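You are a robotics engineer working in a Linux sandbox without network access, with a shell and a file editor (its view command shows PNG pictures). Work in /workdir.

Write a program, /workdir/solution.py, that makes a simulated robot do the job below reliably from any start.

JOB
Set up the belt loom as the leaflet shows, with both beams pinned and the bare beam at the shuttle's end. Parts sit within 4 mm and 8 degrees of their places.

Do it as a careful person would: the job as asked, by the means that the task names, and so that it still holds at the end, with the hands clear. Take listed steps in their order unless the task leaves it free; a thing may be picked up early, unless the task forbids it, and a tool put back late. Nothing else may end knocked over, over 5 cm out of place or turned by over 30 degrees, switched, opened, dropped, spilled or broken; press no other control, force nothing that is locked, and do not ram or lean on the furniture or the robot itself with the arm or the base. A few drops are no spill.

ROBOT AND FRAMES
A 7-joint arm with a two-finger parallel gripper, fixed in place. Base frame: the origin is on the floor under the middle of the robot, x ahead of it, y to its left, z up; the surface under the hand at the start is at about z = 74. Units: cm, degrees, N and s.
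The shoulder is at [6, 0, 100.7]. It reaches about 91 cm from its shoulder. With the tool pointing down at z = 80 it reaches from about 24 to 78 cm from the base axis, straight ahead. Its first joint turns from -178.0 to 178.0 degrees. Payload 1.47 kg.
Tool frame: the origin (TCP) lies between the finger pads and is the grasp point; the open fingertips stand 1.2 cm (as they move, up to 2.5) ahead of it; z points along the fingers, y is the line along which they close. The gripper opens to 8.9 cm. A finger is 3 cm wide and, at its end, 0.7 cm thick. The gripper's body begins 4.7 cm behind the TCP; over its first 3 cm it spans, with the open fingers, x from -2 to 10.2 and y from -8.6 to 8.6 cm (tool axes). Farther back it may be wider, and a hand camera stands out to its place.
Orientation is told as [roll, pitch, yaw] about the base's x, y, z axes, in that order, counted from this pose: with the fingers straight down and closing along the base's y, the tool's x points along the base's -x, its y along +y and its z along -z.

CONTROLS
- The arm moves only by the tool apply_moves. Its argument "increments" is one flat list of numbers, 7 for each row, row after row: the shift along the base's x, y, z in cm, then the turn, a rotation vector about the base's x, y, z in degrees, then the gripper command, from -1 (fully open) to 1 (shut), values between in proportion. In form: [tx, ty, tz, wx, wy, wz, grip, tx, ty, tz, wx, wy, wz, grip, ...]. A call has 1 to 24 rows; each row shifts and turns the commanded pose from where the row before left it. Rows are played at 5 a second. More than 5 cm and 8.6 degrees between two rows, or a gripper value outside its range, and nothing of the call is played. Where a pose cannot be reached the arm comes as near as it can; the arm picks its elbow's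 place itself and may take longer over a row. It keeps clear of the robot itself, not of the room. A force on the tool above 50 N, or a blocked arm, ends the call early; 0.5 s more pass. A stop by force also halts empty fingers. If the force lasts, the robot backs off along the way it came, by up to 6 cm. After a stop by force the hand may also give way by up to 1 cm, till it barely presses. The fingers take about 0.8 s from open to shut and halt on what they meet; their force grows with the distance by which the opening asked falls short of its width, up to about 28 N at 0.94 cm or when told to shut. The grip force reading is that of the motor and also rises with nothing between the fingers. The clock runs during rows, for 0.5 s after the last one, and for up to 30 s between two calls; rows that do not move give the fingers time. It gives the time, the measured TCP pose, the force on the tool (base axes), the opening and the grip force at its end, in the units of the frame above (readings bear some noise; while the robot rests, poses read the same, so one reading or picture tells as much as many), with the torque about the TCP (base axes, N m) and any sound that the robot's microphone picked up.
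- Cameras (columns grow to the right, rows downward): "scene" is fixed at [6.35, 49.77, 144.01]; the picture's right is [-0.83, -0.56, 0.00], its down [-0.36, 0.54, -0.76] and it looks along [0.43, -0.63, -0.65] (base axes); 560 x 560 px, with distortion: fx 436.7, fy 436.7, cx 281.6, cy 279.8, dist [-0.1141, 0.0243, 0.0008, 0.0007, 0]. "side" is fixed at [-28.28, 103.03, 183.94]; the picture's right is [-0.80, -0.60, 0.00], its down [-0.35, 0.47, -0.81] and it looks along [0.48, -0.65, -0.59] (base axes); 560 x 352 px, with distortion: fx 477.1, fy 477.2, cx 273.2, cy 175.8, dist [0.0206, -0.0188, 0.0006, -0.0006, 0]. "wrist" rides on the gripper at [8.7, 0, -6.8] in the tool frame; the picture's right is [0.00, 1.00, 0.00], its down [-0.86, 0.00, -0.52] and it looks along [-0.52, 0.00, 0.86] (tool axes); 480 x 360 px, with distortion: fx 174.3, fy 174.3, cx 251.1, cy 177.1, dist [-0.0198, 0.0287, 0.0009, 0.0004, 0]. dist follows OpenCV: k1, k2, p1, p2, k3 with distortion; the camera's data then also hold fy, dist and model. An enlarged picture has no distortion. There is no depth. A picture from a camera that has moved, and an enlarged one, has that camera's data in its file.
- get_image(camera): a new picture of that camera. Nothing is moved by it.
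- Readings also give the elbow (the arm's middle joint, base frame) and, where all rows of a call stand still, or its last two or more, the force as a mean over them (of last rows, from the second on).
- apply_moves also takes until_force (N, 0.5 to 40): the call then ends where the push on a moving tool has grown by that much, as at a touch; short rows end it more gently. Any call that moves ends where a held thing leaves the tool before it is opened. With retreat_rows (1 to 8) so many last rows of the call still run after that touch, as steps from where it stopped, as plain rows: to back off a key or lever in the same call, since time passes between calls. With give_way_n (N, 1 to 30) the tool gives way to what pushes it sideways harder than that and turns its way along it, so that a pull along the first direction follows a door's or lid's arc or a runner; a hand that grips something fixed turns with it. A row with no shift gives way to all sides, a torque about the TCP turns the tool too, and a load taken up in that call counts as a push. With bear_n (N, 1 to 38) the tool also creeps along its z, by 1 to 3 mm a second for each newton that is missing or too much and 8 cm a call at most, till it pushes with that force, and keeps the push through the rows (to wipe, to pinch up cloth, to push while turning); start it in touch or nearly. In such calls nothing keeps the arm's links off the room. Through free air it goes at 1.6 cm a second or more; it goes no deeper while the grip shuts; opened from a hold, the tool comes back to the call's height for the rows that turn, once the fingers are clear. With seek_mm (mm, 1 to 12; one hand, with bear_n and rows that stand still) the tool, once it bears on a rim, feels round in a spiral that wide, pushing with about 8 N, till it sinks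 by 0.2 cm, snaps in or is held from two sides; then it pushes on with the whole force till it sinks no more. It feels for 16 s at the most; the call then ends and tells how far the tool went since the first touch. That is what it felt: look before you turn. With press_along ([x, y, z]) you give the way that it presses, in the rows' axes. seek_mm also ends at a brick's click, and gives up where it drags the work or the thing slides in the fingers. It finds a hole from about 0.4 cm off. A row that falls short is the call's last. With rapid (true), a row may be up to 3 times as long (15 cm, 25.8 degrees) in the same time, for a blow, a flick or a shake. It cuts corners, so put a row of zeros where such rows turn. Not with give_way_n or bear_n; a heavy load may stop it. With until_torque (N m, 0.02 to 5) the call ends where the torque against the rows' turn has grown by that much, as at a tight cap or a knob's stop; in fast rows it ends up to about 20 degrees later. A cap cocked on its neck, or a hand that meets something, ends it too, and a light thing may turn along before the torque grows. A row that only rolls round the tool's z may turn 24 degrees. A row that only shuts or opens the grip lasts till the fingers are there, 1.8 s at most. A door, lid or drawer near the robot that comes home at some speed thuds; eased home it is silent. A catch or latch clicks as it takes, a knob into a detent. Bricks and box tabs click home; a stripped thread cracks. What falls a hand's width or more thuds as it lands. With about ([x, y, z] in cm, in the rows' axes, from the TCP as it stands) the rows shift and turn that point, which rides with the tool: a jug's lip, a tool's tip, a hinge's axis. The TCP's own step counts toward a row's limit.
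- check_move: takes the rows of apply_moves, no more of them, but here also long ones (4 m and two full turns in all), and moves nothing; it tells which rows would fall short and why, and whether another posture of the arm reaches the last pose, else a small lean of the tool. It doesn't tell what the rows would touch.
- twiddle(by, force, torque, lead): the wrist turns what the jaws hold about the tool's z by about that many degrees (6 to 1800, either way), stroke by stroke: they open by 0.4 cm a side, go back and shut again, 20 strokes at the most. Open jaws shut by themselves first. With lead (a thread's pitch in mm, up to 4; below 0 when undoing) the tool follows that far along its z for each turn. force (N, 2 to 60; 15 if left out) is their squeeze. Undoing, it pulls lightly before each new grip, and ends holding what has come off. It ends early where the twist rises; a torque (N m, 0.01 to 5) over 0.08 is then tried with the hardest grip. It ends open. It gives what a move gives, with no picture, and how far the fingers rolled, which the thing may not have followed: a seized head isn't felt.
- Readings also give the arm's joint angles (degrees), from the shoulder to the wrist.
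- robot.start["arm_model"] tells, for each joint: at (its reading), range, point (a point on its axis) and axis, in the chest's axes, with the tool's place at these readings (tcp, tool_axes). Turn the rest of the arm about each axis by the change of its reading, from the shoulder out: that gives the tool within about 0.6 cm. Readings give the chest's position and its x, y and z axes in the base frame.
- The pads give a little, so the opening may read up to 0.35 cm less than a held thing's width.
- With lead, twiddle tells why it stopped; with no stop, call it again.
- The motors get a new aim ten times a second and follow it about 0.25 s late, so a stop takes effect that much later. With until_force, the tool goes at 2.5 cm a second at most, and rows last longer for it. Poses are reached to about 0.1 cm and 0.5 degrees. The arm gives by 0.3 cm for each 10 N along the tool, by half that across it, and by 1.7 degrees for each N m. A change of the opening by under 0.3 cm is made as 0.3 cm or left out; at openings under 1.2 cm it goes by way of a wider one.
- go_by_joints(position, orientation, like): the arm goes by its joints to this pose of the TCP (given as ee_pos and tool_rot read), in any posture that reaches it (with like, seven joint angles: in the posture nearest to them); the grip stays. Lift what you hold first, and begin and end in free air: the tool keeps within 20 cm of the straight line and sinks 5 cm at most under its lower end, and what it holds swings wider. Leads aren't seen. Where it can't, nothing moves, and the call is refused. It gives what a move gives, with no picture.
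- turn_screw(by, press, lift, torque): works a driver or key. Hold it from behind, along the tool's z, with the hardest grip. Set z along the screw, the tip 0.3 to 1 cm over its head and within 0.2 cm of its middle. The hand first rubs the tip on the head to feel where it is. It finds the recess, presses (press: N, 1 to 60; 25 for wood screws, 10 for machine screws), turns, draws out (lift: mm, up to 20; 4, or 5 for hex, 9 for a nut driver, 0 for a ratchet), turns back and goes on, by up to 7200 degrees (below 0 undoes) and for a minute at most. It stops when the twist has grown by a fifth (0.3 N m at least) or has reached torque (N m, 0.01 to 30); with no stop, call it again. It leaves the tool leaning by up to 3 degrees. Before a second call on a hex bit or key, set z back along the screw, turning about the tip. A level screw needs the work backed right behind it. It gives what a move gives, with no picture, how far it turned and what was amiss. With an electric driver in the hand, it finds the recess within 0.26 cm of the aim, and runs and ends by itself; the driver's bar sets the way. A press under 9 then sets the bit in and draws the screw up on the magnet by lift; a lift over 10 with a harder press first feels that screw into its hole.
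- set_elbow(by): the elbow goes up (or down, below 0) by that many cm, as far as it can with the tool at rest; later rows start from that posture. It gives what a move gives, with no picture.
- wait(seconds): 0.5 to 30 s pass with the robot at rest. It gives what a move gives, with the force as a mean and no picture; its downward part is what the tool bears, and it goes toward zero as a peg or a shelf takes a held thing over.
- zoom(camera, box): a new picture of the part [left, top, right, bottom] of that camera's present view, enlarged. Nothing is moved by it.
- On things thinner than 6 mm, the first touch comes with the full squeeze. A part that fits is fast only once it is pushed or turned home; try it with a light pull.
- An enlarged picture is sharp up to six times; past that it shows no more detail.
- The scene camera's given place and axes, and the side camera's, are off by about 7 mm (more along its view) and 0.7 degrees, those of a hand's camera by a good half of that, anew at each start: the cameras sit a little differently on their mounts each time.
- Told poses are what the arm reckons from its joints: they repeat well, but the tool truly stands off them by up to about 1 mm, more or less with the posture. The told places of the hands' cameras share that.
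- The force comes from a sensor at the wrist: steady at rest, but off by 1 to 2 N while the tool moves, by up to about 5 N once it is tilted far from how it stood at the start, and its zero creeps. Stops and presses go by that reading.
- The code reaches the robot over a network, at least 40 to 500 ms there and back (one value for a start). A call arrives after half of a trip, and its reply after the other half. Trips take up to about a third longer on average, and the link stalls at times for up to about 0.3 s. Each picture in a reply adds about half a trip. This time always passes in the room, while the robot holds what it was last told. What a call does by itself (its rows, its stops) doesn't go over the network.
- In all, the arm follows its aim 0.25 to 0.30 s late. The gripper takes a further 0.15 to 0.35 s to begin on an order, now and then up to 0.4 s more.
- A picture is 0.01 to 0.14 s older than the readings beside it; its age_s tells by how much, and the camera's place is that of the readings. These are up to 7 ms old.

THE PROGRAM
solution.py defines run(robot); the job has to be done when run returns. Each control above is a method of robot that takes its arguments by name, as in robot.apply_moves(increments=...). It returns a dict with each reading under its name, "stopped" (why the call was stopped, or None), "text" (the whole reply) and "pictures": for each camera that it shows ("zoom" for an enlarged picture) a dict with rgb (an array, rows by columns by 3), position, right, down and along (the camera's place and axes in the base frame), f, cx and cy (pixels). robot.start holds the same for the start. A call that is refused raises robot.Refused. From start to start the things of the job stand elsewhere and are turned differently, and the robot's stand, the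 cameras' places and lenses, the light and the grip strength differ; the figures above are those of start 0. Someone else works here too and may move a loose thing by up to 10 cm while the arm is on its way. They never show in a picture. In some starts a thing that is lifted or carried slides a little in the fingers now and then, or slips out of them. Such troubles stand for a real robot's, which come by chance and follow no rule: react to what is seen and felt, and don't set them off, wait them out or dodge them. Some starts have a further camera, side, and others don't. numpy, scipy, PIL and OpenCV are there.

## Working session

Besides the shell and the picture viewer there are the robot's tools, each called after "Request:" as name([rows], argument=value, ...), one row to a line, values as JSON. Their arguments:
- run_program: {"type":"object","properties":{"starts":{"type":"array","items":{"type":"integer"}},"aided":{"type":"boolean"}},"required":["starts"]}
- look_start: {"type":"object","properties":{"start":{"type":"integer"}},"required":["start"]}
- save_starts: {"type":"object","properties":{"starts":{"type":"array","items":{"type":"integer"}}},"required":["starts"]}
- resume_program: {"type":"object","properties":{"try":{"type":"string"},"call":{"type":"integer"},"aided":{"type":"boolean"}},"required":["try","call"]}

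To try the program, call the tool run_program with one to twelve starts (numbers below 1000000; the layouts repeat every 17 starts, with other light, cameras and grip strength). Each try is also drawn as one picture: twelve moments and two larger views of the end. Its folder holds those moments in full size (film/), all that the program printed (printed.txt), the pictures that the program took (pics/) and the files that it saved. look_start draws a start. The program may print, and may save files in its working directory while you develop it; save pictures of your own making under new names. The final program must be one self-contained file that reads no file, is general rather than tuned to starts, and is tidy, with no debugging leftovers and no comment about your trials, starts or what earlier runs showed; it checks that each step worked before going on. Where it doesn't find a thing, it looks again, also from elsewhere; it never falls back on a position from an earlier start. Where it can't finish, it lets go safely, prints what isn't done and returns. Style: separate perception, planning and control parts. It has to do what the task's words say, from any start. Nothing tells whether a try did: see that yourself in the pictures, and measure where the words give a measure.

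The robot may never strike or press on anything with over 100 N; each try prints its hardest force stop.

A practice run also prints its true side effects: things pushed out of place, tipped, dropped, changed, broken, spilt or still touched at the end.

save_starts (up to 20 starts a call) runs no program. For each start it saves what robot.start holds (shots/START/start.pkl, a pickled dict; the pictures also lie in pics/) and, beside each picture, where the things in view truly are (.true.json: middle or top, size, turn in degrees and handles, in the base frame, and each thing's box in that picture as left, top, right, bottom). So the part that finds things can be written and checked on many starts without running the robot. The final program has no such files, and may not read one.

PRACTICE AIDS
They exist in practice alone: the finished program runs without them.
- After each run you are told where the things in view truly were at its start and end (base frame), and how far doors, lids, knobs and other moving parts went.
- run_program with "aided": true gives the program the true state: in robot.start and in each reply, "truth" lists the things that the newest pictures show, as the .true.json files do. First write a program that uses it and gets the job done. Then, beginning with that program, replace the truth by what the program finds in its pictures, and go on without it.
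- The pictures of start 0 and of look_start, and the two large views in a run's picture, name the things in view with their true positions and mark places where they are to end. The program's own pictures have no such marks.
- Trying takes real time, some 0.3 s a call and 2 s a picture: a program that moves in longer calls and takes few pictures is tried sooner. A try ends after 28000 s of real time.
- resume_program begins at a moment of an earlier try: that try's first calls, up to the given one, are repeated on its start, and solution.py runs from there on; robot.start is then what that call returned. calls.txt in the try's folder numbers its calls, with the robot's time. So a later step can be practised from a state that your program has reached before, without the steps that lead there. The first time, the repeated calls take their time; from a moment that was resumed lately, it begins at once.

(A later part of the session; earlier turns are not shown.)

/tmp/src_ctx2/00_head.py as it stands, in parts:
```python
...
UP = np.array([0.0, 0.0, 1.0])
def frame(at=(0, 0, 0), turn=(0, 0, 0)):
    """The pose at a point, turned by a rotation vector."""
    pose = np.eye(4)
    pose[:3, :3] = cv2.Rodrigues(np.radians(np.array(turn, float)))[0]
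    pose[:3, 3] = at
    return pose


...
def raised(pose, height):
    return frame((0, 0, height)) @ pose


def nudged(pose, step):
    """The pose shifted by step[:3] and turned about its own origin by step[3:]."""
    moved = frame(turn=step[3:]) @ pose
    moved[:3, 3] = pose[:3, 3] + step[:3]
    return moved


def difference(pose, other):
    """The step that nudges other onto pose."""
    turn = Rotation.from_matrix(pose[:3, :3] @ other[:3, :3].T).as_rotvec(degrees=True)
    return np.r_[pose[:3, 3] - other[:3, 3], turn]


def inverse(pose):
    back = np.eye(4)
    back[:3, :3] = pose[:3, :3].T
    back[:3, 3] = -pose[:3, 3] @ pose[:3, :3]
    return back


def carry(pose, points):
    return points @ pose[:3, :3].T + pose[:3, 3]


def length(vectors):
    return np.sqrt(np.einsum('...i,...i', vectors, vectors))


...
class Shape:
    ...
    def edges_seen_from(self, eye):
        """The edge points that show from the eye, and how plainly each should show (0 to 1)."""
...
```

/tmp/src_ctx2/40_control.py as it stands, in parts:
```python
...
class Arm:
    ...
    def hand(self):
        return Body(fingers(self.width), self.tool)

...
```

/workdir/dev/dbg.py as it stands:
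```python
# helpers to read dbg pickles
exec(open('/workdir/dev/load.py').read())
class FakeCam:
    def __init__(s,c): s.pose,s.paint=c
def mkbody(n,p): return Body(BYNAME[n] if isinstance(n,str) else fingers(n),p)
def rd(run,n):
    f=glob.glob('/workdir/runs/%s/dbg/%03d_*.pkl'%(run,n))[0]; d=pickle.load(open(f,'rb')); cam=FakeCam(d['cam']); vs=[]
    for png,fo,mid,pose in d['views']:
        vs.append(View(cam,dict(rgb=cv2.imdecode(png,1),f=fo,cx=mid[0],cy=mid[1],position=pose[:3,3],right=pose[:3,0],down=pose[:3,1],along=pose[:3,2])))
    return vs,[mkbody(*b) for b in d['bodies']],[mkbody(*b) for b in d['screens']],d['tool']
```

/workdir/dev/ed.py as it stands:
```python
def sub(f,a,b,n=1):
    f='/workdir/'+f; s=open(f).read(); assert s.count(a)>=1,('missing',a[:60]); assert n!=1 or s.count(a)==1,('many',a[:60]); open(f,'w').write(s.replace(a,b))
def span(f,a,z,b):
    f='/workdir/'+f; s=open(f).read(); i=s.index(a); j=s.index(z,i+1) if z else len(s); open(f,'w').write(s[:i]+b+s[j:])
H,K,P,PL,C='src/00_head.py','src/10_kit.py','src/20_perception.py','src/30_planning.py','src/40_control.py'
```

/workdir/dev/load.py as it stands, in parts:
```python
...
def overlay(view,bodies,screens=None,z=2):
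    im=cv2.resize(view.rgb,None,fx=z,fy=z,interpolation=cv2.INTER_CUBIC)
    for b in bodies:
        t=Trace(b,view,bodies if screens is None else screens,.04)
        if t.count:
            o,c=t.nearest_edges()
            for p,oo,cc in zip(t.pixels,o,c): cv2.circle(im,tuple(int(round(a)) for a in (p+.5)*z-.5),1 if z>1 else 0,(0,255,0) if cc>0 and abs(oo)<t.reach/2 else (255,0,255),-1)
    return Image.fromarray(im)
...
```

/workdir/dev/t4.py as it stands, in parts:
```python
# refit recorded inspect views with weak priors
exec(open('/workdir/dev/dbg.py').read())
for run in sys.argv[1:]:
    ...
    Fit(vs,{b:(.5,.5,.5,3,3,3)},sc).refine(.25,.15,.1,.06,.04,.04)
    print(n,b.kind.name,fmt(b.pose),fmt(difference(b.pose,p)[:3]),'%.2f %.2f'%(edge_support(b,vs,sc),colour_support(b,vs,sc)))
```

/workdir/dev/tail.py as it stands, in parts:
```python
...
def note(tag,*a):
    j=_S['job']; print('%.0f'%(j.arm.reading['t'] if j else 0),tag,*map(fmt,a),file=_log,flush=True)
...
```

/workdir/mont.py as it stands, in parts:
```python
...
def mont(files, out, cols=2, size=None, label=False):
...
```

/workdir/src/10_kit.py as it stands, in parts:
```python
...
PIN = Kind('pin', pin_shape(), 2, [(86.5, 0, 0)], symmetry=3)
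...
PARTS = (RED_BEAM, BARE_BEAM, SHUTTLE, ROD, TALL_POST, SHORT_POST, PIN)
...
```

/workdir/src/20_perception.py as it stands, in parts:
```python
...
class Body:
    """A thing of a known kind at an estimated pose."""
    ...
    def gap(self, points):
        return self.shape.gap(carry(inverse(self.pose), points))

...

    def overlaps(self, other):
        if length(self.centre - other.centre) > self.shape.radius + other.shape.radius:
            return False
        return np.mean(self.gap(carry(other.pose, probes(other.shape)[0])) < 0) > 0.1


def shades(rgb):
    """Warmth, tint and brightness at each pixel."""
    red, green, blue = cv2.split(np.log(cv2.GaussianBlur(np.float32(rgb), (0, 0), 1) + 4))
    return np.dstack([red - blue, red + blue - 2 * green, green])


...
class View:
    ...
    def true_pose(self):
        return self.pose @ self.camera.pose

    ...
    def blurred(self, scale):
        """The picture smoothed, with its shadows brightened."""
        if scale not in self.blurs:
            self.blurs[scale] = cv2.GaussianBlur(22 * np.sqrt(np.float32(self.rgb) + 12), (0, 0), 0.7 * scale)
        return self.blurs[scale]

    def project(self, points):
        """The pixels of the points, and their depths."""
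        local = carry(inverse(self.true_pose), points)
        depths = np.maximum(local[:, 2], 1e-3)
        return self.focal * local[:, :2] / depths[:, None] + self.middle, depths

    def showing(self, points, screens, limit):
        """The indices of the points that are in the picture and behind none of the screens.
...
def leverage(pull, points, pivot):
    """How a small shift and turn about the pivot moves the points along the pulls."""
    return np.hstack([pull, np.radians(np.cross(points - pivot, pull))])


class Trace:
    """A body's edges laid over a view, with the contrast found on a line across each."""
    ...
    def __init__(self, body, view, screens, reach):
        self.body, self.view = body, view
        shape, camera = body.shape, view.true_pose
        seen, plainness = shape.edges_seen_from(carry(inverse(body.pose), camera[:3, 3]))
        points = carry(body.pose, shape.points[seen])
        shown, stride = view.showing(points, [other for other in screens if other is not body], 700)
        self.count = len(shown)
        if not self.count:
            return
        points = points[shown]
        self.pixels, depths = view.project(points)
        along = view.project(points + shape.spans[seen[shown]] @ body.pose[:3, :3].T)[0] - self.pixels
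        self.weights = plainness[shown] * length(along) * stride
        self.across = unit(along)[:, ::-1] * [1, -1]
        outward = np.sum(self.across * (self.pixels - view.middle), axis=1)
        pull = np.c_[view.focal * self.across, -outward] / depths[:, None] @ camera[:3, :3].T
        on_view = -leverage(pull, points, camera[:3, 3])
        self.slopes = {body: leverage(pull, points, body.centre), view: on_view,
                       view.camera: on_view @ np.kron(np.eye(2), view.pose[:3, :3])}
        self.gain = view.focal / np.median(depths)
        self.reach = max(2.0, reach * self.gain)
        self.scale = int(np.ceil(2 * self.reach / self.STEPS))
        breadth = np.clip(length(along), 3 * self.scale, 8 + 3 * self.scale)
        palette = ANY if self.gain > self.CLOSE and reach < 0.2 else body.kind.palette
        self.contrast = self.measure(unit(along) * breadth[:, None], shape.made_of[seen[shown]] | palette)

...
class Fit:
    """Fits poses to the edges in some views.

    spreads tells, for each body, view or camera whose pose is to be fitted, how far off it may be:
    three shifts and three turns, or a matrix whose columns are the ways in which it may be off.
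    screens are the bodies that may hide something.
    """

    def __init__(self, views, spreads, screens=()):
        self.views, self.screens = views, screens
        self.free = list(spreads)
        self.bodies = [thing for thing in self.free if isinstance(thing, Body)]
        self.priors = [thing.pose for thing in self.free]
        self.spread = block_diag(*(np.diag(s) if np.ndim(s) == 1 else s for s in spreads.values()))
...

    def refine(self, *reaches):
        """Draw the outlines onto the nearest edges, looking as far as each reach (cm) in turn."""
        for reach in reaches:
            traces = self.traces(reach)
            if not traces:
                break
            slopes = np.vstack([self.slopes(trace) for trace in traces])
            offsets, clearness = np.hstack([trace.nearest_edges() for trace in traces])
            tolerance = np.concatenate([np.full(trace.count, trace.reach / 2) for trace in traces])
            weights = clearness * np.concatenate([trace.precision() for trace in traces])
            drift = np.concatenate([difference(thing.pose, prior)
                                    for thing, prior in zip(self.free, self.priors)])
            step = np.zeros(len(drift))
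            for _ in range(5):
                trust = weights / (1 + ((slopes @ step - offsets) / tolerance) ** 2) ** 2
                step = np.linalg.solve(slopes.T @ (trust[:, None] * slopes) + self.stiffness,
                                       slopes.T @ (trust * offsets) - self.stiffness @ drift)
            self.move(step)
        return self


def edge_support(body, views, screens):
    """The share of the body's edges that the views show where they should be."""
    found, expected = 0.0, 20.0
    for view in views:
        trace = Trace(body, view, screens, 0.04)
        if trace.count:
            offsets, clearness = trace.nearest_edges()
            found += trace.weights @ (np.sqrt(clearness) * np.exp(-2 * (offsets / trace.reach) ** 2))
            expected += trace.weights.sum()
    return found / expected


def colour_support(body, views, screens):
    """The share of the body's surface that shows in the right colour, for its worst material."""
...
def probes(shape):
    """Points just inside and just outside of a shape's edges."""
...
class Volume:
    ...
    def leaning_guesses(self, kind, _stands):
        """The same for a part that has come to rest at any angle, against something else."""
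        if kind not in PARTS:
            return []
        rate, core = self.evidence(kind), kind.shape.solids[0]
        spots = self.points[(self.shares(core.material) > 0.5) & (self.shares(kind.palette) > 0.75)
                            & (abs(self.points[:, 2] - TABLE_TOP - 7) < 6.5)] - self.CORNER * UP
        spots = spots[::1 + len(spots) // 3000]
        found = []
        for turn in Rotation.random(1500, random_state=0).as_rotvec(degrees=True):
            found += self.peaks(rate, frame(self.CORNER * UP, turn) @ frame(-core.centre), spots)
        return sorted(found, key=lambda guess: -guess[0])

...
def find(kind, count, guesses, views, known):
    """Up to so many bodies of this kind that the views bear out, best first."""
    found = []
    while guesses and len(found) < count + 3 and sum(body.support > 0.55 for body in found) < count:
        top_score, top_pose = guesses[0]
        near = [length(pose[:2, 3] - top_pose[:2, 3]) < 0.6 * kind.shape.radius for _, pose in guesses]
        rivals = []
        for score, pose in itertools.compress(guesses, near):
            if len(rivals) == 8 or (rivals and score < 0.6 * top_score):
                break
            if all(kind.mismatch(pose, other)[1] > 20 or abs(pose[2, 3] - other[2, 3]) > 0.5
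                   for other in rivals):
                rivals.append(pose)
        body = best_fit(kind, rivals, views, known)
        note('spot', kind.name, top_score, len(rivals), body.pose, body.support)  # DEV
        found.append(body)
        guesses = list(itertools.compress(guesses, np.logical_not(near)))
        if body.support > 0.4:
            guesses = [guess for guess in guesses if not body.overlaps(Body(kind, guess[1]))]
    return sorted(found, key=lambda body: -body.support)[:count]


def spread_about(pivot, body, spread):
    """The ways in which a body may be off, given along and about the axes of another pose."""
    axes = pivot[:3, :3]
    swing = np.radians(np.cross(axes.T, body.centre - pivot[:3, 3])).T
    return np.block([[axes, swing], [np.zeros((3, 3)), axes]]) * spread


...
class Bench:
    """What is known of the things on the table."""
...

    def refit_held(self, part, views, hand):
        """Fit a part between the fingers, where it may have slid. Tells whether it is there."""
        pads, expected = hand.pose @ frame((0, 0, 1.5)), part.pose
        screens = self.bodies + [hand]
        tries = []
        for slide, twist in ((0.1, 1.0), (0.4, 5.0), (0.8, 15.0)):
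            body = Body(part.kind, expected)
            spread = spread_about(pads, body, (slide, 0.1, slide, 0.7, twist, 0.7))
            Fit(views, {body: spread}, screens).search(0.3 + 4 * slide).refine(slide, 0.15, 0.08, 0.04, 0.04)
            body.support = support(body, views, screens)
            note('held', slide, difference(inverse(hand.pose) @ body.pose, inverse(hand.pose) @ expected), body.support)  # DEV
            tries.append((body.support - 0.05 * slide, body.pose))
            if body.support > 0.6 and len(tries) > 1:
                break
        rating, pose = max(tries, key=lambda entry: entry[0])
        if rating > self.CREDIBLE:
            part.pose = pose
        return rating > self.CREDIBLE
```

View /tmp/a.png

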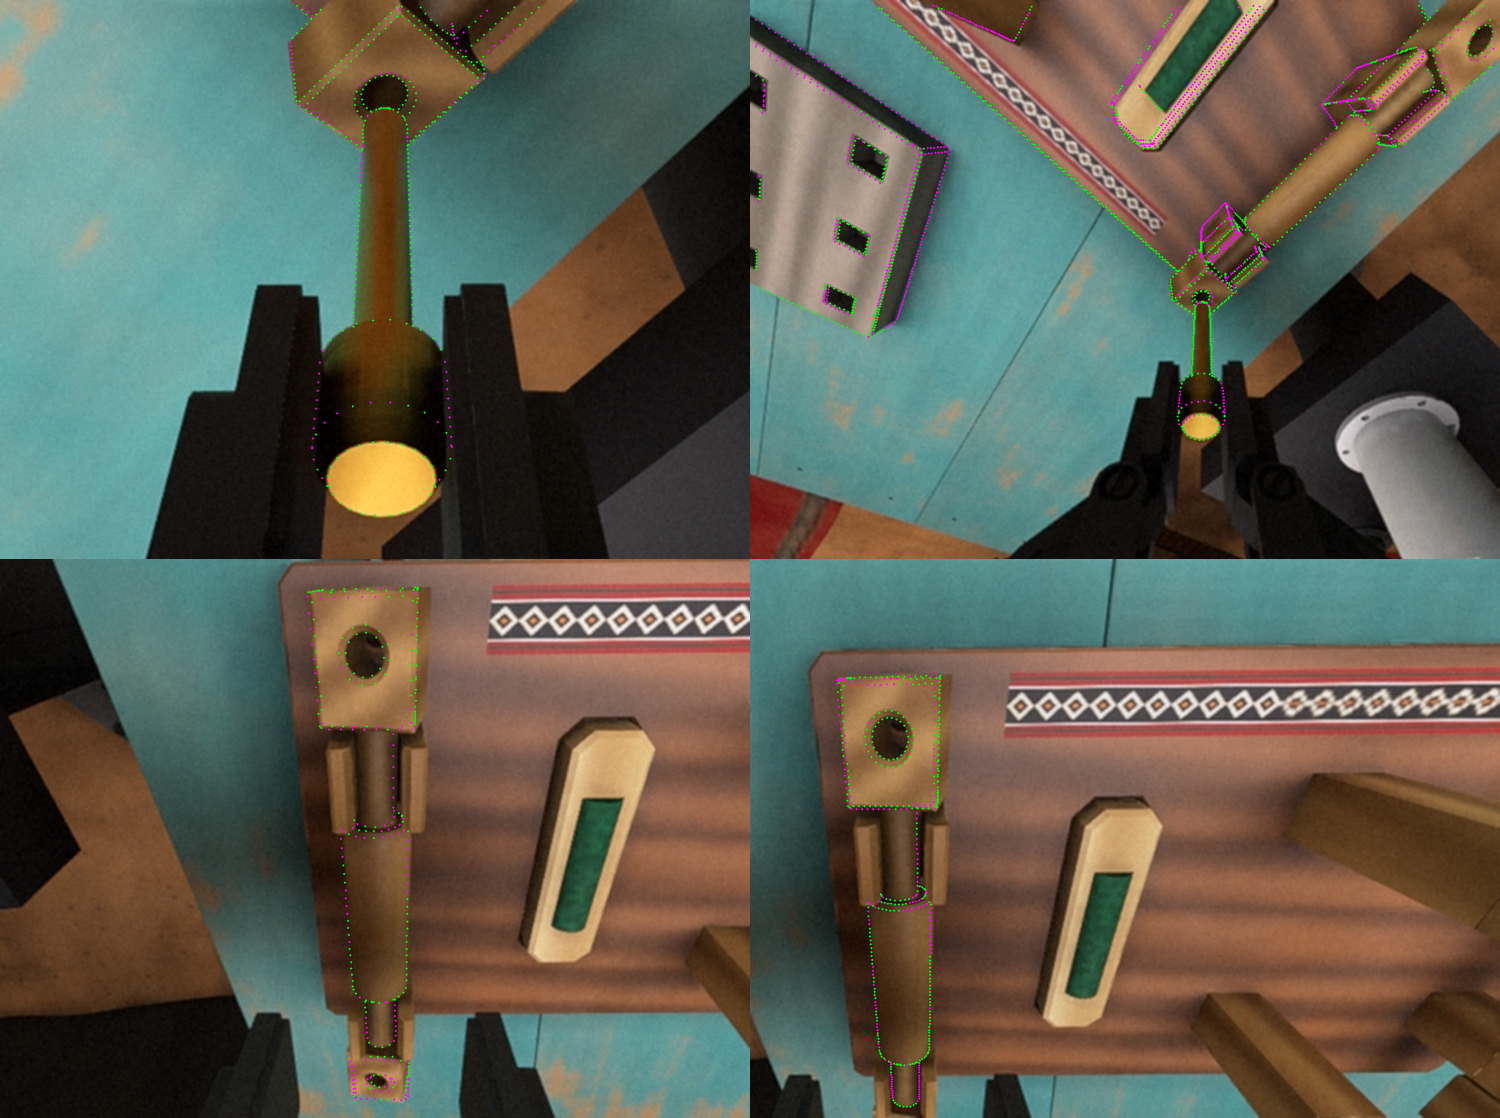

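```bash
cd /workdir && cat > /tmp/e.py <<'E'
exec(open('dev/ed.py').read())
# riders and prior-aware search
span(P,"    screens are the bodies that may hide","    def refine",'''    screens are the bodies that may hide something. riders are bodies that go along with the first.
    """

    def __init__(self, views, spreads, screens=(), riders=()):
        self.views, self.screens, self.riders = views, screens, riders
        self.free = list(spreads)
        self.priors = [thing.pose for thing in self.free]
        self.spread = block_diag(*(np.diag(s) if np.ndim(s) == 1 else s for s in spreads.values()))
        self.stiffness = np.linalg.inv(self.spread @ self.spread.T)

    def traces(self, reach):
        traces = (Trace(body, view, self.screens, reach)
                  for view in self.views for body in (self.free[0], *self.riders))
        return [trace for trace in traces if trace.count]

    def slopes(self, trace):
        """How a nudge of each pose moves the trace's points across their edges (pixels)."""
        on_body = leverage(trace.pull, trace.points, self.free[0].centre)
        on_view = -leverage(trace.pull, trace.points, trace.view.true_pose[:3, 3])
        on_camera = on_view @ np.kron(np.eye(2), trace.view.pose[:3, :3])
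        return np.hstack([on_body, on_camera][:len(self.free)])

    def move(self, step):
        back = inverse(self.free[0].pose)
        for thing, part in zip(self.free, step.reshape(-1, 6)):
            thing.pose = nudged(thing.pose, part)
        for rider in self.riders:
            rider.pose = self.free[0].pose @ back @ rider.pose

    def search(self, reach):
        """Try many poses within the spreads and move to the one that lies on the most edge."""
        traces = [(trace, np.float32(self.slopes(trace) @ self.spread)) for trace in self.traces(reach)]
        random = np.random.default_rng(0)
        best = np.zeros((len(self.spread), 1))
        for width, count in ((1.0, 400), (0.3, 150)):
            tries = np.float32(np.hstack([best, best + width * random.normal(size=(len(best), count))]))
            merit = sum(trace.merit(slopes @ tries) for trace, slopes in traces)
            best = tries[:, [np.argmax(merit * np.exp(-0.01 * np.sum(tries ** 2, axis=0)))]]
        self.move(self.spread @ best)
        return self

''')
sub(P,"""    spreads tells, for each body, view or camera whose pose is to be fitted, how far off it may be:
    three shifts""","""    spreads tells, for a body and if wanted for the camera, how far off its pose may be:
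    three shifts""")
sub(P,"go along with the first.","go along with the body.")
span(P,"        pull = np.c_[view.focal","        self.gain =","""        self.pull = np.c_[view.focal * self.across, -outward] / depths[:, None] @ camera[:3, :3].T
""")
sub(P,"        points = points[shown]\n        self.pixels","        self.points = points = points[shown]\n        self.pixels")
sub(P,"        self.body, self.view = body, view\n","        self.view = view\n")
# find: no overlap with known things
sub(P,"""        top_score, top_pose = guesses[0]
        near""","""        top_score, top_pose = guesses[0]
        if Body(kind, top_pose).clashes(known, 0.3):
            guesses = guesses[1:]
            continue
        near""")
sub(P,"""        found.append(body)
        guesses = list""","""        body.support *= not body.clashes(known)
        found.append(body)
        guesses = list""")
sub(P,"if not body.overlaps(Body(kind, guess[1]))]","if not Body(kind, guess[1]).clashes([body])]")
span(P,"    def overlaps(self","def shades",'''    def near(self, other, margin=0.0):
        return length(self.centre - other.centre) < self.shape.radius + other.shape.radius + margin

    def clashes(self, others, share=0.1):
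        """Whether more than a share of it would be inside one of the others."""
        points = carry(self.pose, probes(self.shape)[0])
        return any(self.near(other) and np.mean(other.gap(points) < 0) > share for other in others)


''')
E
python3 /tmp/e.py; (X=1 python3 dev/t1.py 1 19 20 24 26 > /tmp/o1 & X=1 python3 dev/t1.py 27 30 31 32 33 > /tmp/o2; wait; cat /tmp/o1 /tmp/o2 | sed 's/leafl.*red w/../')
```

```text
1 loom  0.68 .. 0.64 (0.00) bare  0.68 (0.27) shutt 0.47 (0.00) heddl 0.70 (0.31) tall  0.66  0.65 (0.35) short 0.67  0.64  0.62  0.60 (0.00) pin 0.12 ERR 2.59 86.5 t0  0.11 ERR 2.84 86.5 t0 (0.03) 59s
19 loom  0.74 .. 0.75 (0.06) bare  0.75 (0.36) shutt 0.66 (0.03) heddl 0.75 (0.25) tall  0.72  0.69 (0.37) short 0.73  0.70  0.70  0.69 (0.11) pin 0.18 ERR 2.58 86.5 t0  0.17 ERR 2.40 86.4 t0 (0.00) 55s
20 loom  0.71 .. 0.74 (0.00) bare  0.73 (0.20) shutt 0.59 (0.00) heddl 0.72 (0.31) tall  0.74  0.72 (0.37) short 0.73  0.72  0.70  0.68 (0.49) pin 0.17 ERR 2.22 86.5 t0  0.10 ERR 2.60 86.6 t0 (0.00) 51s
24 loom  0.77 .. 0.77 (0.00) bare  0.75 (0.32) shutt 0.64 (0.08) heddl 0.74 (0.37) tall  0.73  0.72 (0.47) short 0.75  0.73  0.68  0.67 (0.28) pin 0.20 ERR 3.66 86.4 t0  0.19 ERR 7.10 86.6 t0 (0.14) 59s
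26 loom  0.77 .. 0.79 (0.00) bare  0.75 (0.28) shutt 0.71 (0.00) heddl 0.75 (0.22) tall  0.74  0.70 (0.43) short 0.84  0.78  0.78  0.72 (0.28) pin 0.20 ERR 3.09 86.5 t0  0.16 ERR 2.13 86.6 t0 (0.16) 55s
27 loom  0.70 .. 0.66 (0.00) bare  0.72 (0.22) shutt 0.51 (0.00) heddl 0.72 ERR 0.40 0.5 t0 (0.17) tall  0.68  0.64 (0.55) short 0.81  0.66  0.64  0.62 (0.31) pin 0.12 ERR 2.34 86.4 t0  0.00 ERR 71.19 86.5 t0 (0.00) 57s
30 loom  0.75 .. 0.75 (0.01) bare  0.75 (0.26) shutt 0.63 (0.00) heddl 0.77 (0.23) tall  0.72  0.69 (0.39) short 0.76  0.75  0.71  0.68 (0.00) pin 0.23 ERR 2.87 86.6 t0  0.16 ERR 3.07 86.4 t0 (0.14) 58s
31 loom  0.68 .. 0.59 (0.00) bare  0.65 (0.22) shutt 0.41 (0.00) heddl 0.71 ERR 0.38 0.3 t0 (0.30) tall  0.63  0.56 (0.36) short 0.67  0.60  0.57  0.45 (0.23) pin 0.11 ERR 2.31 86.4 t0  0.10 ERR 2.00 86.5 t0 (0.00) 55s
32 loom  0.72 .. 0.64 (0.00) bare  0.66 (0.28) shutt 0.45 (0.00) heddl 0.72 (0.34) tall  0.68  0.66 (0.39) short 0.66  0.64  0.60  0.55 ERR 0.13 4.1 t0 (0.29) pin 0.01 ERR 68.57 86.5 t0  0.00 ERR 64.44 86.5 t0 (0.00) 56s
33 loom  0.73 .. 0.69 (0.02) bare  0.72 (0.27) shutt 0.54 (0.00) heddl 0.72 ERR 0.44 0.6 t0 (0.29) tall  0.70  0.68 (0.39) short 0.70  0.64  0.63 ERR 0.23 4.9 t0  0.48 (0.00) pin 0.14 ERR 2.59 86.6 t0  0.12 ERR 2.25 86.4 t0 (0.09) 52s
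```

```bash
cd /workdir && cat > dev/t5.py <<'E'
# refit held parts in recorded sights from perturbed starts
exec(open('/workdir/dev/dbg.py').read())
rng=np.random.default_rng(1); S=eval(os.environ.get('S','[(0,0),(.1,1),(.3,4),(.3,4),(.7,10),(.7,10)]'))
for run in sys.argv[1:]:
  fs=sorted(glob.glob('/workdir/runs/%s/dbg/*_sight.pkl'%run)); last=-9
  for f in fs:
    n=int(f.split('/')[-1][:3]); new=n>last+1; last=n
    if not new: continue
    n+=1
    try: vs,bs,sc,tool=rd(run,n)
    except: continue
    if len(sc)!=1: continue
    part=bs[-1]; hand=sc[0]; bn=Bench(); bn.bodies=bs[:-1]; t0=time.time()
    bn.refit_held(part,vs[:1],hand); p=part.pose; out=[]; pads=hand.pose@frame((0,0,1.5))
    for s,t in S:
        a=rng.uniform(0,6.3); part.pose=pads@frame((s*np.cos(a),0,s*np.sin(a)),(0,t*rng.choice([-1,1]),0))@inverse(pads)@p
        ok=bn.refit_held(part,vs[:1],hand); tip=part.shape.corners[:,2].min()*UP
        e=carry(inverse(hand.pose)@part.pose,tip)-carry(inverse(hand.pose)@p,tip)
        out.append('%.2f,%.2f'%(e[0],e[2]) if ok else 'FAIL')
    part.pose=p
    print(n,part.kind.name,'%.2f %.2f'%(edge_support(part,vs[:1],bs+sc),colour_support(part,vs[:1],bs+sc)),*out,'%.1fs'%((time.time()-t0)/(len(S)+1)))
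E
python3 dev/t5.py 007_start0 007_start26
```

```text
5 shuttle 0.74 0.34 0.00,-0.00 0.01,-0.00 FAIL FAIL FAIL FAIL 0.2s
10 short post 0.68 0.82 0.00,-0.00 0.00,-0.00 -0.00,0.00 0.00,0.00 FAIL -0.86,0.05 0.2s
17 short post 0.71 0.83 0.00,-0.00 -0.00,-0.02 -0.01,0.00 -0.00,-0.01 FAIL 0.65,-0.25 0.2s
26 short post 0.74 0.91 0.01,-0.00 -0.02,-0.02 -0.00,0.00 0.00,0.00 0.00,-0.02 0.56,-0.06 0.1s
33 tall post 0.58 0.94 -0.06,0.02 0.00,-0.02 -0.05,-0.02 0.77,-0.09 0.75,-0.68 -0.05,-0.02 0.2s
41 red warp beam 0.81 0.56 -0.00,0.00 0.00,-0.00 0.00,0.00 0.00,-0.00 0.00,-0.00 FAIL 0.2s
46 bare beam 0.85 0.85 -0.00,-0.00 -0.00,-0.00 0.00,-0.00 0.00,0.00 0.21,0.37 -0.25,-0.63 0.2s
51 pin 0.73 0.47 -0.00,0.00 -0.02,0.07 -0.02,0.04 0.01,-0.01 FAIL -0.59,0.21 0.2s
56 pin 0.68 0.59 -0.00,0.01 -0.15,0.01 -0.17,-0.01 0.67,0.05 -0.21,-0.00 FAIL 0.2s
5 shuttle 0.79 0.40 0.00,0.00 0.00,0.00 -0.05,-0.23 -0.05,-0.23 0.01,-0.00 FAIL 0.2s
10 short post 0.85 0.88 0.00,-0.00 0.00,-0.00 0.01,-0.00 -0.01,0.00 0.00,-0.00 -0.01,0.01 0.1s
17 short post 0.70 0.76 0.00,-0.00 -0.00,0.02 0.00,-0.01 0.40,-0.05 0.37,-0.01 0.65,0.07 0.2s
22 short post 0.80 0.88 -0.00,0.00 -0.03,0.01 0.36,0.10 0.01,-0.00 0.65,-0.29 0.27,0.25 0.1s
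27 short post 0.77 0.81 0.00,-0.00 -0.02,0.04 -0.00,-0.00 0.00,0.00 -0.00,0.00 -0.00,0.00 0.2s
32 short post 0.85 0.58 0.00,-0.00 -0.03,0.03 0.02,-0.01 0.00,-0.00 0.12,-0.10 0.12,-0.11 0.1s
41 tall post 0.72 0.92 -0.01,0.02 0.01,0.01 0.01,-0.09 -0.01,0.04 0.35,0.15 -0.17,-0.09 0.1s
54 tall post 0.67 0.92 0.01,0.00 -0.02,0.05 0.30,0.12 0.30,0.14 0.30,0.14 0.10,0.05 0.2s
```

```bash
cd /workdir && cat > /tmp/e.py <<'E'
exec(open('dev/ed.py').read())
sub(P,"    found = []\n    while guesses","    found = []\n    solid = [body for body in known if body.kind in PARTS and kind is not PIN]\n    while guesses")
sub(P,"clashes(known, 0.3)","clashes(solid, 0.3)"); sub(P,"clashes(known)","clashes(solid)")
sub(P,"    def project(self, points):",'''    def edge_maps(self, blur):
        """For each of eight directions across, how near each pixel is to an edge."""
        slopes = [cv2.Sobel(self.blurred(2), cv2.CV_32F, *order) / 4 for order in ((1, 0), (0, 1))]
        grid = np.float32(np.dstack(np.meshgrid(*map(np.arange, self.size))))
        whole = np.hypot(*map(length, slopes))
        maps = []
        for angle in np.arange(8) * np.pi / 8:
            across = np.float32([np.cos(angle), np.sin(angle)])
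            contrast = length(across[0] * slopes[0] + across[1] * slopes[1])
            beside = np.maximum(*(cv2.remap(contrast, grid + step, None, cv2.INTER_LINEAR) for step in (across, -across)))
            ridges = (contrast > beside) * (contrast > 0.93 * whole) * np.clip((contrast - 1) / 6, 0, 1)
            widened = cv2.dilate(np.float32(ridges), np.ones((2 * blur + 1,) * 2))
            maps.append(cv2.GaussianBlur(widened, (0, 0), blur))
        return np.array(maps)

    def project(self, points):''')
sub(P,"def edge_support(",'''def scan(body, view, screens, turns, shifts, count=6):
    """Of all the given poses under all the given shifts, the few that lie on the most edge."""
    maps, camera = view.edge_maps(2), view.true_pose
    found = []
    for pose in turns:
        seen, plainness = body.shape.edges_seen_from(carry(inverse(pose), camera[:3, 3]))
        shown, _ = view.showing(carry(pose, body.shape.points[seen]), screens, 150)
        if len(shown) < 10:
            continue
        points, spans = body.shape.points[seen[shown]], body.shape.spans[seen[shown]]
        along = view.project(carry(pose, points + spans))[0] - view.project(carry(pose, points))[0]
        directions = np.round(np.arctan2(along[:, 0], -along[:, 1]) * 8 / np.pi).astype(int) % 8
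        weights = plainness[shown] * length(along)
        pixels = view.project((carry(pose, points) + shifts[:, None]).reshape(-1, 3))[0]
        columns, rows = np.clip(pixels + 0.5, 0, view.size - 1).astype(int).T.reshape(2, len(shifts), -1)
        scores = maps[directions, rows, columns] @ weights / weights.sum()
        for _ in range(2):
            found.append((scores.max(), frame(shifts[scores.argmax()]) @ pose))
            scores[length(shifts - shifts[scores.argmax()]) < 0.4] = 0
    return [pose for _, pose in sorted(found, key=lambda entry: -entry[0])[:count]]


def edge_support(''')
span(P,"    def refit_held",None,'''    def refit_held(self, part, views, hand):
        """Fit a part between the fingers, where it may have slid. Tells whether it is there."""
        pads, screens = hand.pose @ frame((0, 0, 1.5)), self.bodies + [hand]

        def fitted(pose, slide):
            body = Body(part.kind, pose)
            spread = spread_about(pads, body, (slide, 0.1, slide, 0.7, 10 * slide, 0.7))
            Fit(views, {body: spread}, screens).refine(0.25, 0.15, 0.08, 0.04, 0.04)
            body.support = edge_support(body, views, screens)
            return body

        unmoved = fitted(part.pose, 0.08)
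        for slide, twist in ((1.2, 14), (2.6, 50)):
            steps = np.arange(-slide, slide, 0.1)
            shifts = np.array(list(itertools.product(steps, [0], steps))) @ pads[:3, :3].T
            turns = [pads @ frame(turn=(0, angle, 0)) @ inverse(pads) @ unmoved.pose
                     for angle in range(-twist, twist + 1, 2)]
            best = max((fitted(pose, 0.4) for pose in scan(part, views[0], [hand], turns, shifts)),
                       key=lambda body: body.support)
            note('held', difference(inverse(hand.pose) @ unmoved.pose, inverse(hand.pose) @ part.pose), unmoved.support, difference(inverse(hand.pose) @ best.pose, inverse(hand.pose) @ part.pose), best.support)  # DEV
            best = best if best.support > unmoved.support + 0.025 else unmoved
            if best.support > 0.58:
                break
        if best.support > 0.45:
            part.pose = best.pose
        return best.support > 0.45
''')
E
python3 /tmp/e.py; S='[(0,0),(.1,1),(.3,4),(.3,4),(.7,10),(.7,10),(1.2,25)]' python3 dev/t5.py 007_start0 007_start26
```

```text
5 shuttle 0.74 0.34 0.00,-0.00 0.01,-0.00 -0.00,0.00 -0.00,0.00 -0.00,0.00 -0.00,0.00 -0.00,0.00 0.7s
10 short post 0.68 0.82 0.00,-0.00 -0.05,0.02 0.00,-0.00 -0.00,-0.00 0.00,-0.00 -0.00,-0.01 0.00,-0.01 0.7s
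17 short post 0.71 0.83 0.00,-0.00 -0.00,-0.03 -0.00,-0.01 -0.00,-0.01 -0.00,-0.01 -0.00,-0.01 -0.00,-0.00 0.7s
26 short post 0.74 0.91 0.01,-0.00 -0.02,-0.03 0.01,-0.00 0.01,-0.00 0.01,-0.00 0.01,-0.00 1.06,-0.03 0.4s
33 tall post 0.68 0.94 0.00,-0.00 0.00,-0.01 0.00,-0.00 0.36,0.21 0.01,-0.01 0.00,-0.00 3.18,-3.04 0.4s
41 red warp beam 0.81 0.56 -0.00,0.00 -0.00,0.00 -0.00,-0.00 0.00,0.00 0.00,-0.00 0.00,-0.00 -0.00,0.00 0.8s
46 bare beam 0.85 0.85 -0.00,-0.00 0.00,0.00 0.00,0.00 0.00,0.00 -0.00,-0.00 -0.00,-0.00 -0.00,-0.00 0.9s
51 pin 0.72 0.45 -0.01,0.01 -0.02,0.05 -0.02,0.03 -0.03,0.07 -0.03,0.07 -0.04,0.10 -0.02,0.06 0.6s
56 pin 0.68 0.59 -0.00,0.01 -0.01,0.02 -0.02,0.05 -0.02,0.06 -0.00,0.02 -0.15,0.01 -0.03,0.07 0.6s
5 shuttle 0.79 0.40 0.00,-0.00 -0.01,0.00 -0.00,0.00 0.00,-0.00 -0.00,0.00 -0.00,0.00 -0.00,0.00 0.9s
10 short post 0.83 0.88 0.03,0.00 0.06,0.01 0.06,-0.00 0.05,-0.00 0.05,-0.00 0.05,-0.00 2.84,-2.23 0.4s
17 short post 0.70 0.76 0.00,-0.00 0.01,0.00 0.01,0.00 0.01,0.00 0.01,0.00 0.00,0.00 0.01,0.00 0.6s
22 short post 0.81 0.88 0.00,-0.00 -0.05,0.01 0.00,-0.00 0.01,-0.00 -0.00,0.00 0.00,-0.00 0.01,-0.00 0.5s
27 short post 0.77 0.81 0.00,0.00 0.00,-0.02 0.01,-0.00 0.00,0.00 0.00,0.00 0.00,0.00 0.00,0.00 0.5s
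32 short post 0.85 0.58 0.00,-0.00 0.04,-0.03 -0.00,0.00 0.00,-0.00 -0.00,0.00 0.01,-0.01 0.21,-0.15 0.3s
41 tall post 0.73 0.93 0.01,-0.02 0.06,0.24 0.06,0.24 -0.13,0.31 0.06,0.24 0.07,0.24 -0.78,-0.85 0.3s
54 tall post 0.70 0.95 -0.00,0.00 0.00,0.00 -0.00,0.01 -0.00,0.01 -0.00,0.01 -0.28,-0.14 1.05,-1.79 0.3s
```

```bash
cd /workdir && cat > /tmp/x.py <<'E'
exec(open('/workdir/dev/dbg.py').read())
ims=[]
for run,n in (('007_start26',41),('007_start0',33)):
    vs,bs,sc,tool=rd(run,n); part=bs[-1]; hand=sc[0]; bn=Bench(); bn.bodies=bs[:-1]
    for d in (0,.3):
        part.pose=raised(part.pose,-d); bn.refit_held(part,vs[:1],hand); ims.append(overlay(vs[0],[part],bs+sc,3).crop((450,0,1000,1080)).point(lambda v:255*(v/255)**.6))
mont(ims,'/tmp/a.png',4,400)
E
V=held python3 /tmp/x.py
```

```text
held (0.03 0.00 -0.04 -0.01 -0.01 0.08) 0.73 (-0.05 -0.02 0.21 -0.10 1.37 0.15) 0.73
held (-0.09 -0.01 -0.01 -0.03 -0.45 0.06) 0.65 (-0.08 -0.02 -0.05 -0.09 1.37 0.11) 0.72
held (0.01 0.00 0.05 -0.02 -0.63 0.06) 0.60 (0.09 -0.01 -0.05 -0.01 -1.14 0.07) 0.68
held (-0.09 0.02 -0.03 -0.01 -0.29 -0.00) 0.50 (0.01 -0.00 -0.30 0.00 -0.01 -0.00) 0.68
```

View /tmp/a.png

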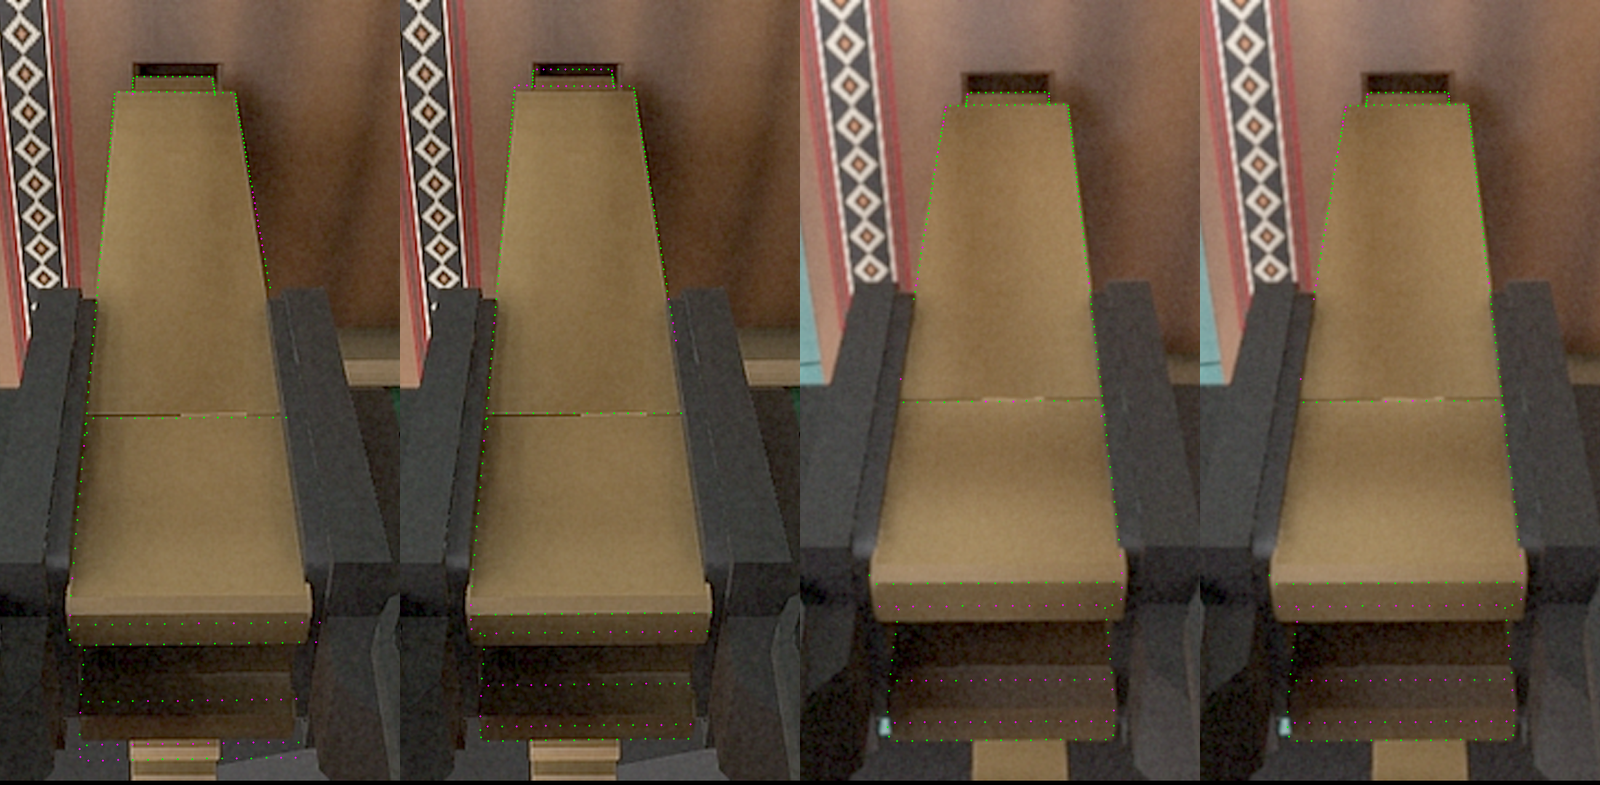

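```bash
cd /workdir && cat > /tmp/e.py <<'E'
exec(open('dev/ed.py').read())
sub(P,"self.weights = plainness[shown] * length(along) * stride","self.weights = plainness[shown] * length(along) * stride * depths / np.median(depths)")
sub(P,"""        along = view.project(carry(pose, points + spans))[0] - view.project(carry(pose, points))[0]
""","""        pixels, depths = view.project(carry(pose, points))
        along = view.project(carry(pose, points + spans))[0] - pixels
""")
sub(P,"weights = plainness[shown] * length(along)\n","weights = plainness[shown] * length(along) * depths ** 2\n")
sub(P,"for angle in range(-twist, twist + 1, 2)]","for angle in np.linspace(-twist, twist, 2 * round(twist ** 0.85) + 1)]")
sub(P,"((1.2, 14), (2.6, 50))","((1.0, 8), (2.6, 50))")
sub(P,"""            best = best if best.support > unmoved.support + 0.025 else unmoved
            if best.support > 0.58:
""","""            best = best if best.support > unmoved.support + 0.02 else unmoved
            if best.support > 0.6 and length(best.centre - part.centre) < 0.3:
""")
E
python3 /tmp/e.py; S='[(0,0),(.1,1),(.3,4),(.3,4),(.7,10),(.7,10),(1.2,25)]' python3 dev/t5.py 007_start0 007_start26
```

```text
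5 shuttle 0.75 0.34 -0.00,0.00 0.01,-0.00 -0.00,0.00 -0.00,0.00 -0.00,0.00 -0.01,0.00 -0.00,0.00 1.6s
10 short post 0.69 0.82 0.00,-0.00 -0.04,0.02 -0.00,-0.01 -0.00,-0.01 0.00,0.00 0.00,-0.01 0.00,-0.01 1.4s
17 short post 0.71 0.82 -0.00,-0.00 -0.00,-0.03 0.00,-0.00 0.00,-0.01 -0.00,-0.00 0.00,-0.01 -0.00,-0.00 1.2s
26 short post 0.75 0.92 0.01,-0.00 -0.01,-0.03 0.01,-0.00 0.00,-0.01 0.02,-0.01 0.01,-0.01 -0.00,-0.01 1.5s
33 tall post 0.71 0.94 0.00,-0.00 0.01,-0.06 -0.00,0.00 0.00,-0.01 0.02,-0.06 0.00,-0.00 -0.00,0.00 1.0s
41 red warp beam 0.80 0.56 -0.00,0.00 -0.00,0.00 0.00,0.00 0.00,0.00 0.00,0.00 -0.00,0.00 0.00,-0.00 1.3s
46 bare beam 0.83 0.85 -0.00,0.00 0.00,0.00 0.00,0.00 -0.00,0.00 0.00,0.00 -0.00,0.00 -0.00,0.00 1.9s
51 pin 0.75 0.48 -0.00,0.00 0.00,-0.00 0.01,-0.01 -0.00,0.01 -0.00,0.01 -0.01,0.01 0.00,0.00 1.1s
56 pin 0.69 0.59 -0.00,0.01 -0.01,0.03 -0.02,0.07 -0.02,0.06 0.02,-0.03 -0.19,0.43 -0.15,0.34 0.9s
5 shuttle 0.80 0.40 -0.00,0.00 -0.01,0.01 -0.00,0.00 -0.01,0.00 -0.00,0.00 -0.00,0.00 -0.00,0.00 1.2s
10 short post 0.82 0.88 0.04,0.00 0.06,0.01 0.06,-0.00 0.05,-0.00 0.05,-0.00 0.05,-0.00 0.04,0.00 0.9s
17 short post 0.70 0.76 -0.00,0.00 -0.00,-0.00 0.00,0.00 -0.00,0.00 -0.01,0.01 0.01,0.00 0.00,-0.00 1.2s
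22 short post 0.80 0.88 -0.00,-0.00 -0.05,0.02 0.00,-0.00 0.00,-0.00 -0.00,-0.00 0.01,-0.01 0.00,-0.00 1.0s
27 short post 0.77 0.81 0.00,0.00 0.00,-0.02 0.00,-0.00 0.00,0.00 0.01,-0.00 0.00,-0.00 0.01,-0.00 1.6s
32 short post 0.86 0.58 0.00,-0.00 0.04,-0.03 -0.00,0.00 0.00,-0.00 -0.01,0.00 0.00,0.00 -0.01,0.01 2.4s
41 tall post 0.75 0.93 0.01,-0.02 -0.12,0.30 -0.12,0.31 -0.12,0.30 -0.12,0.30 -0.11,0.30 -0.06,0.14 1.8s
54 tall post 0.71 0.92 0.00,0.00 0.30,0.14 0.30,0.15 0.29,0.15 0.29,0.15 0.21,-0.54 0.29,0.15 0.6s
```

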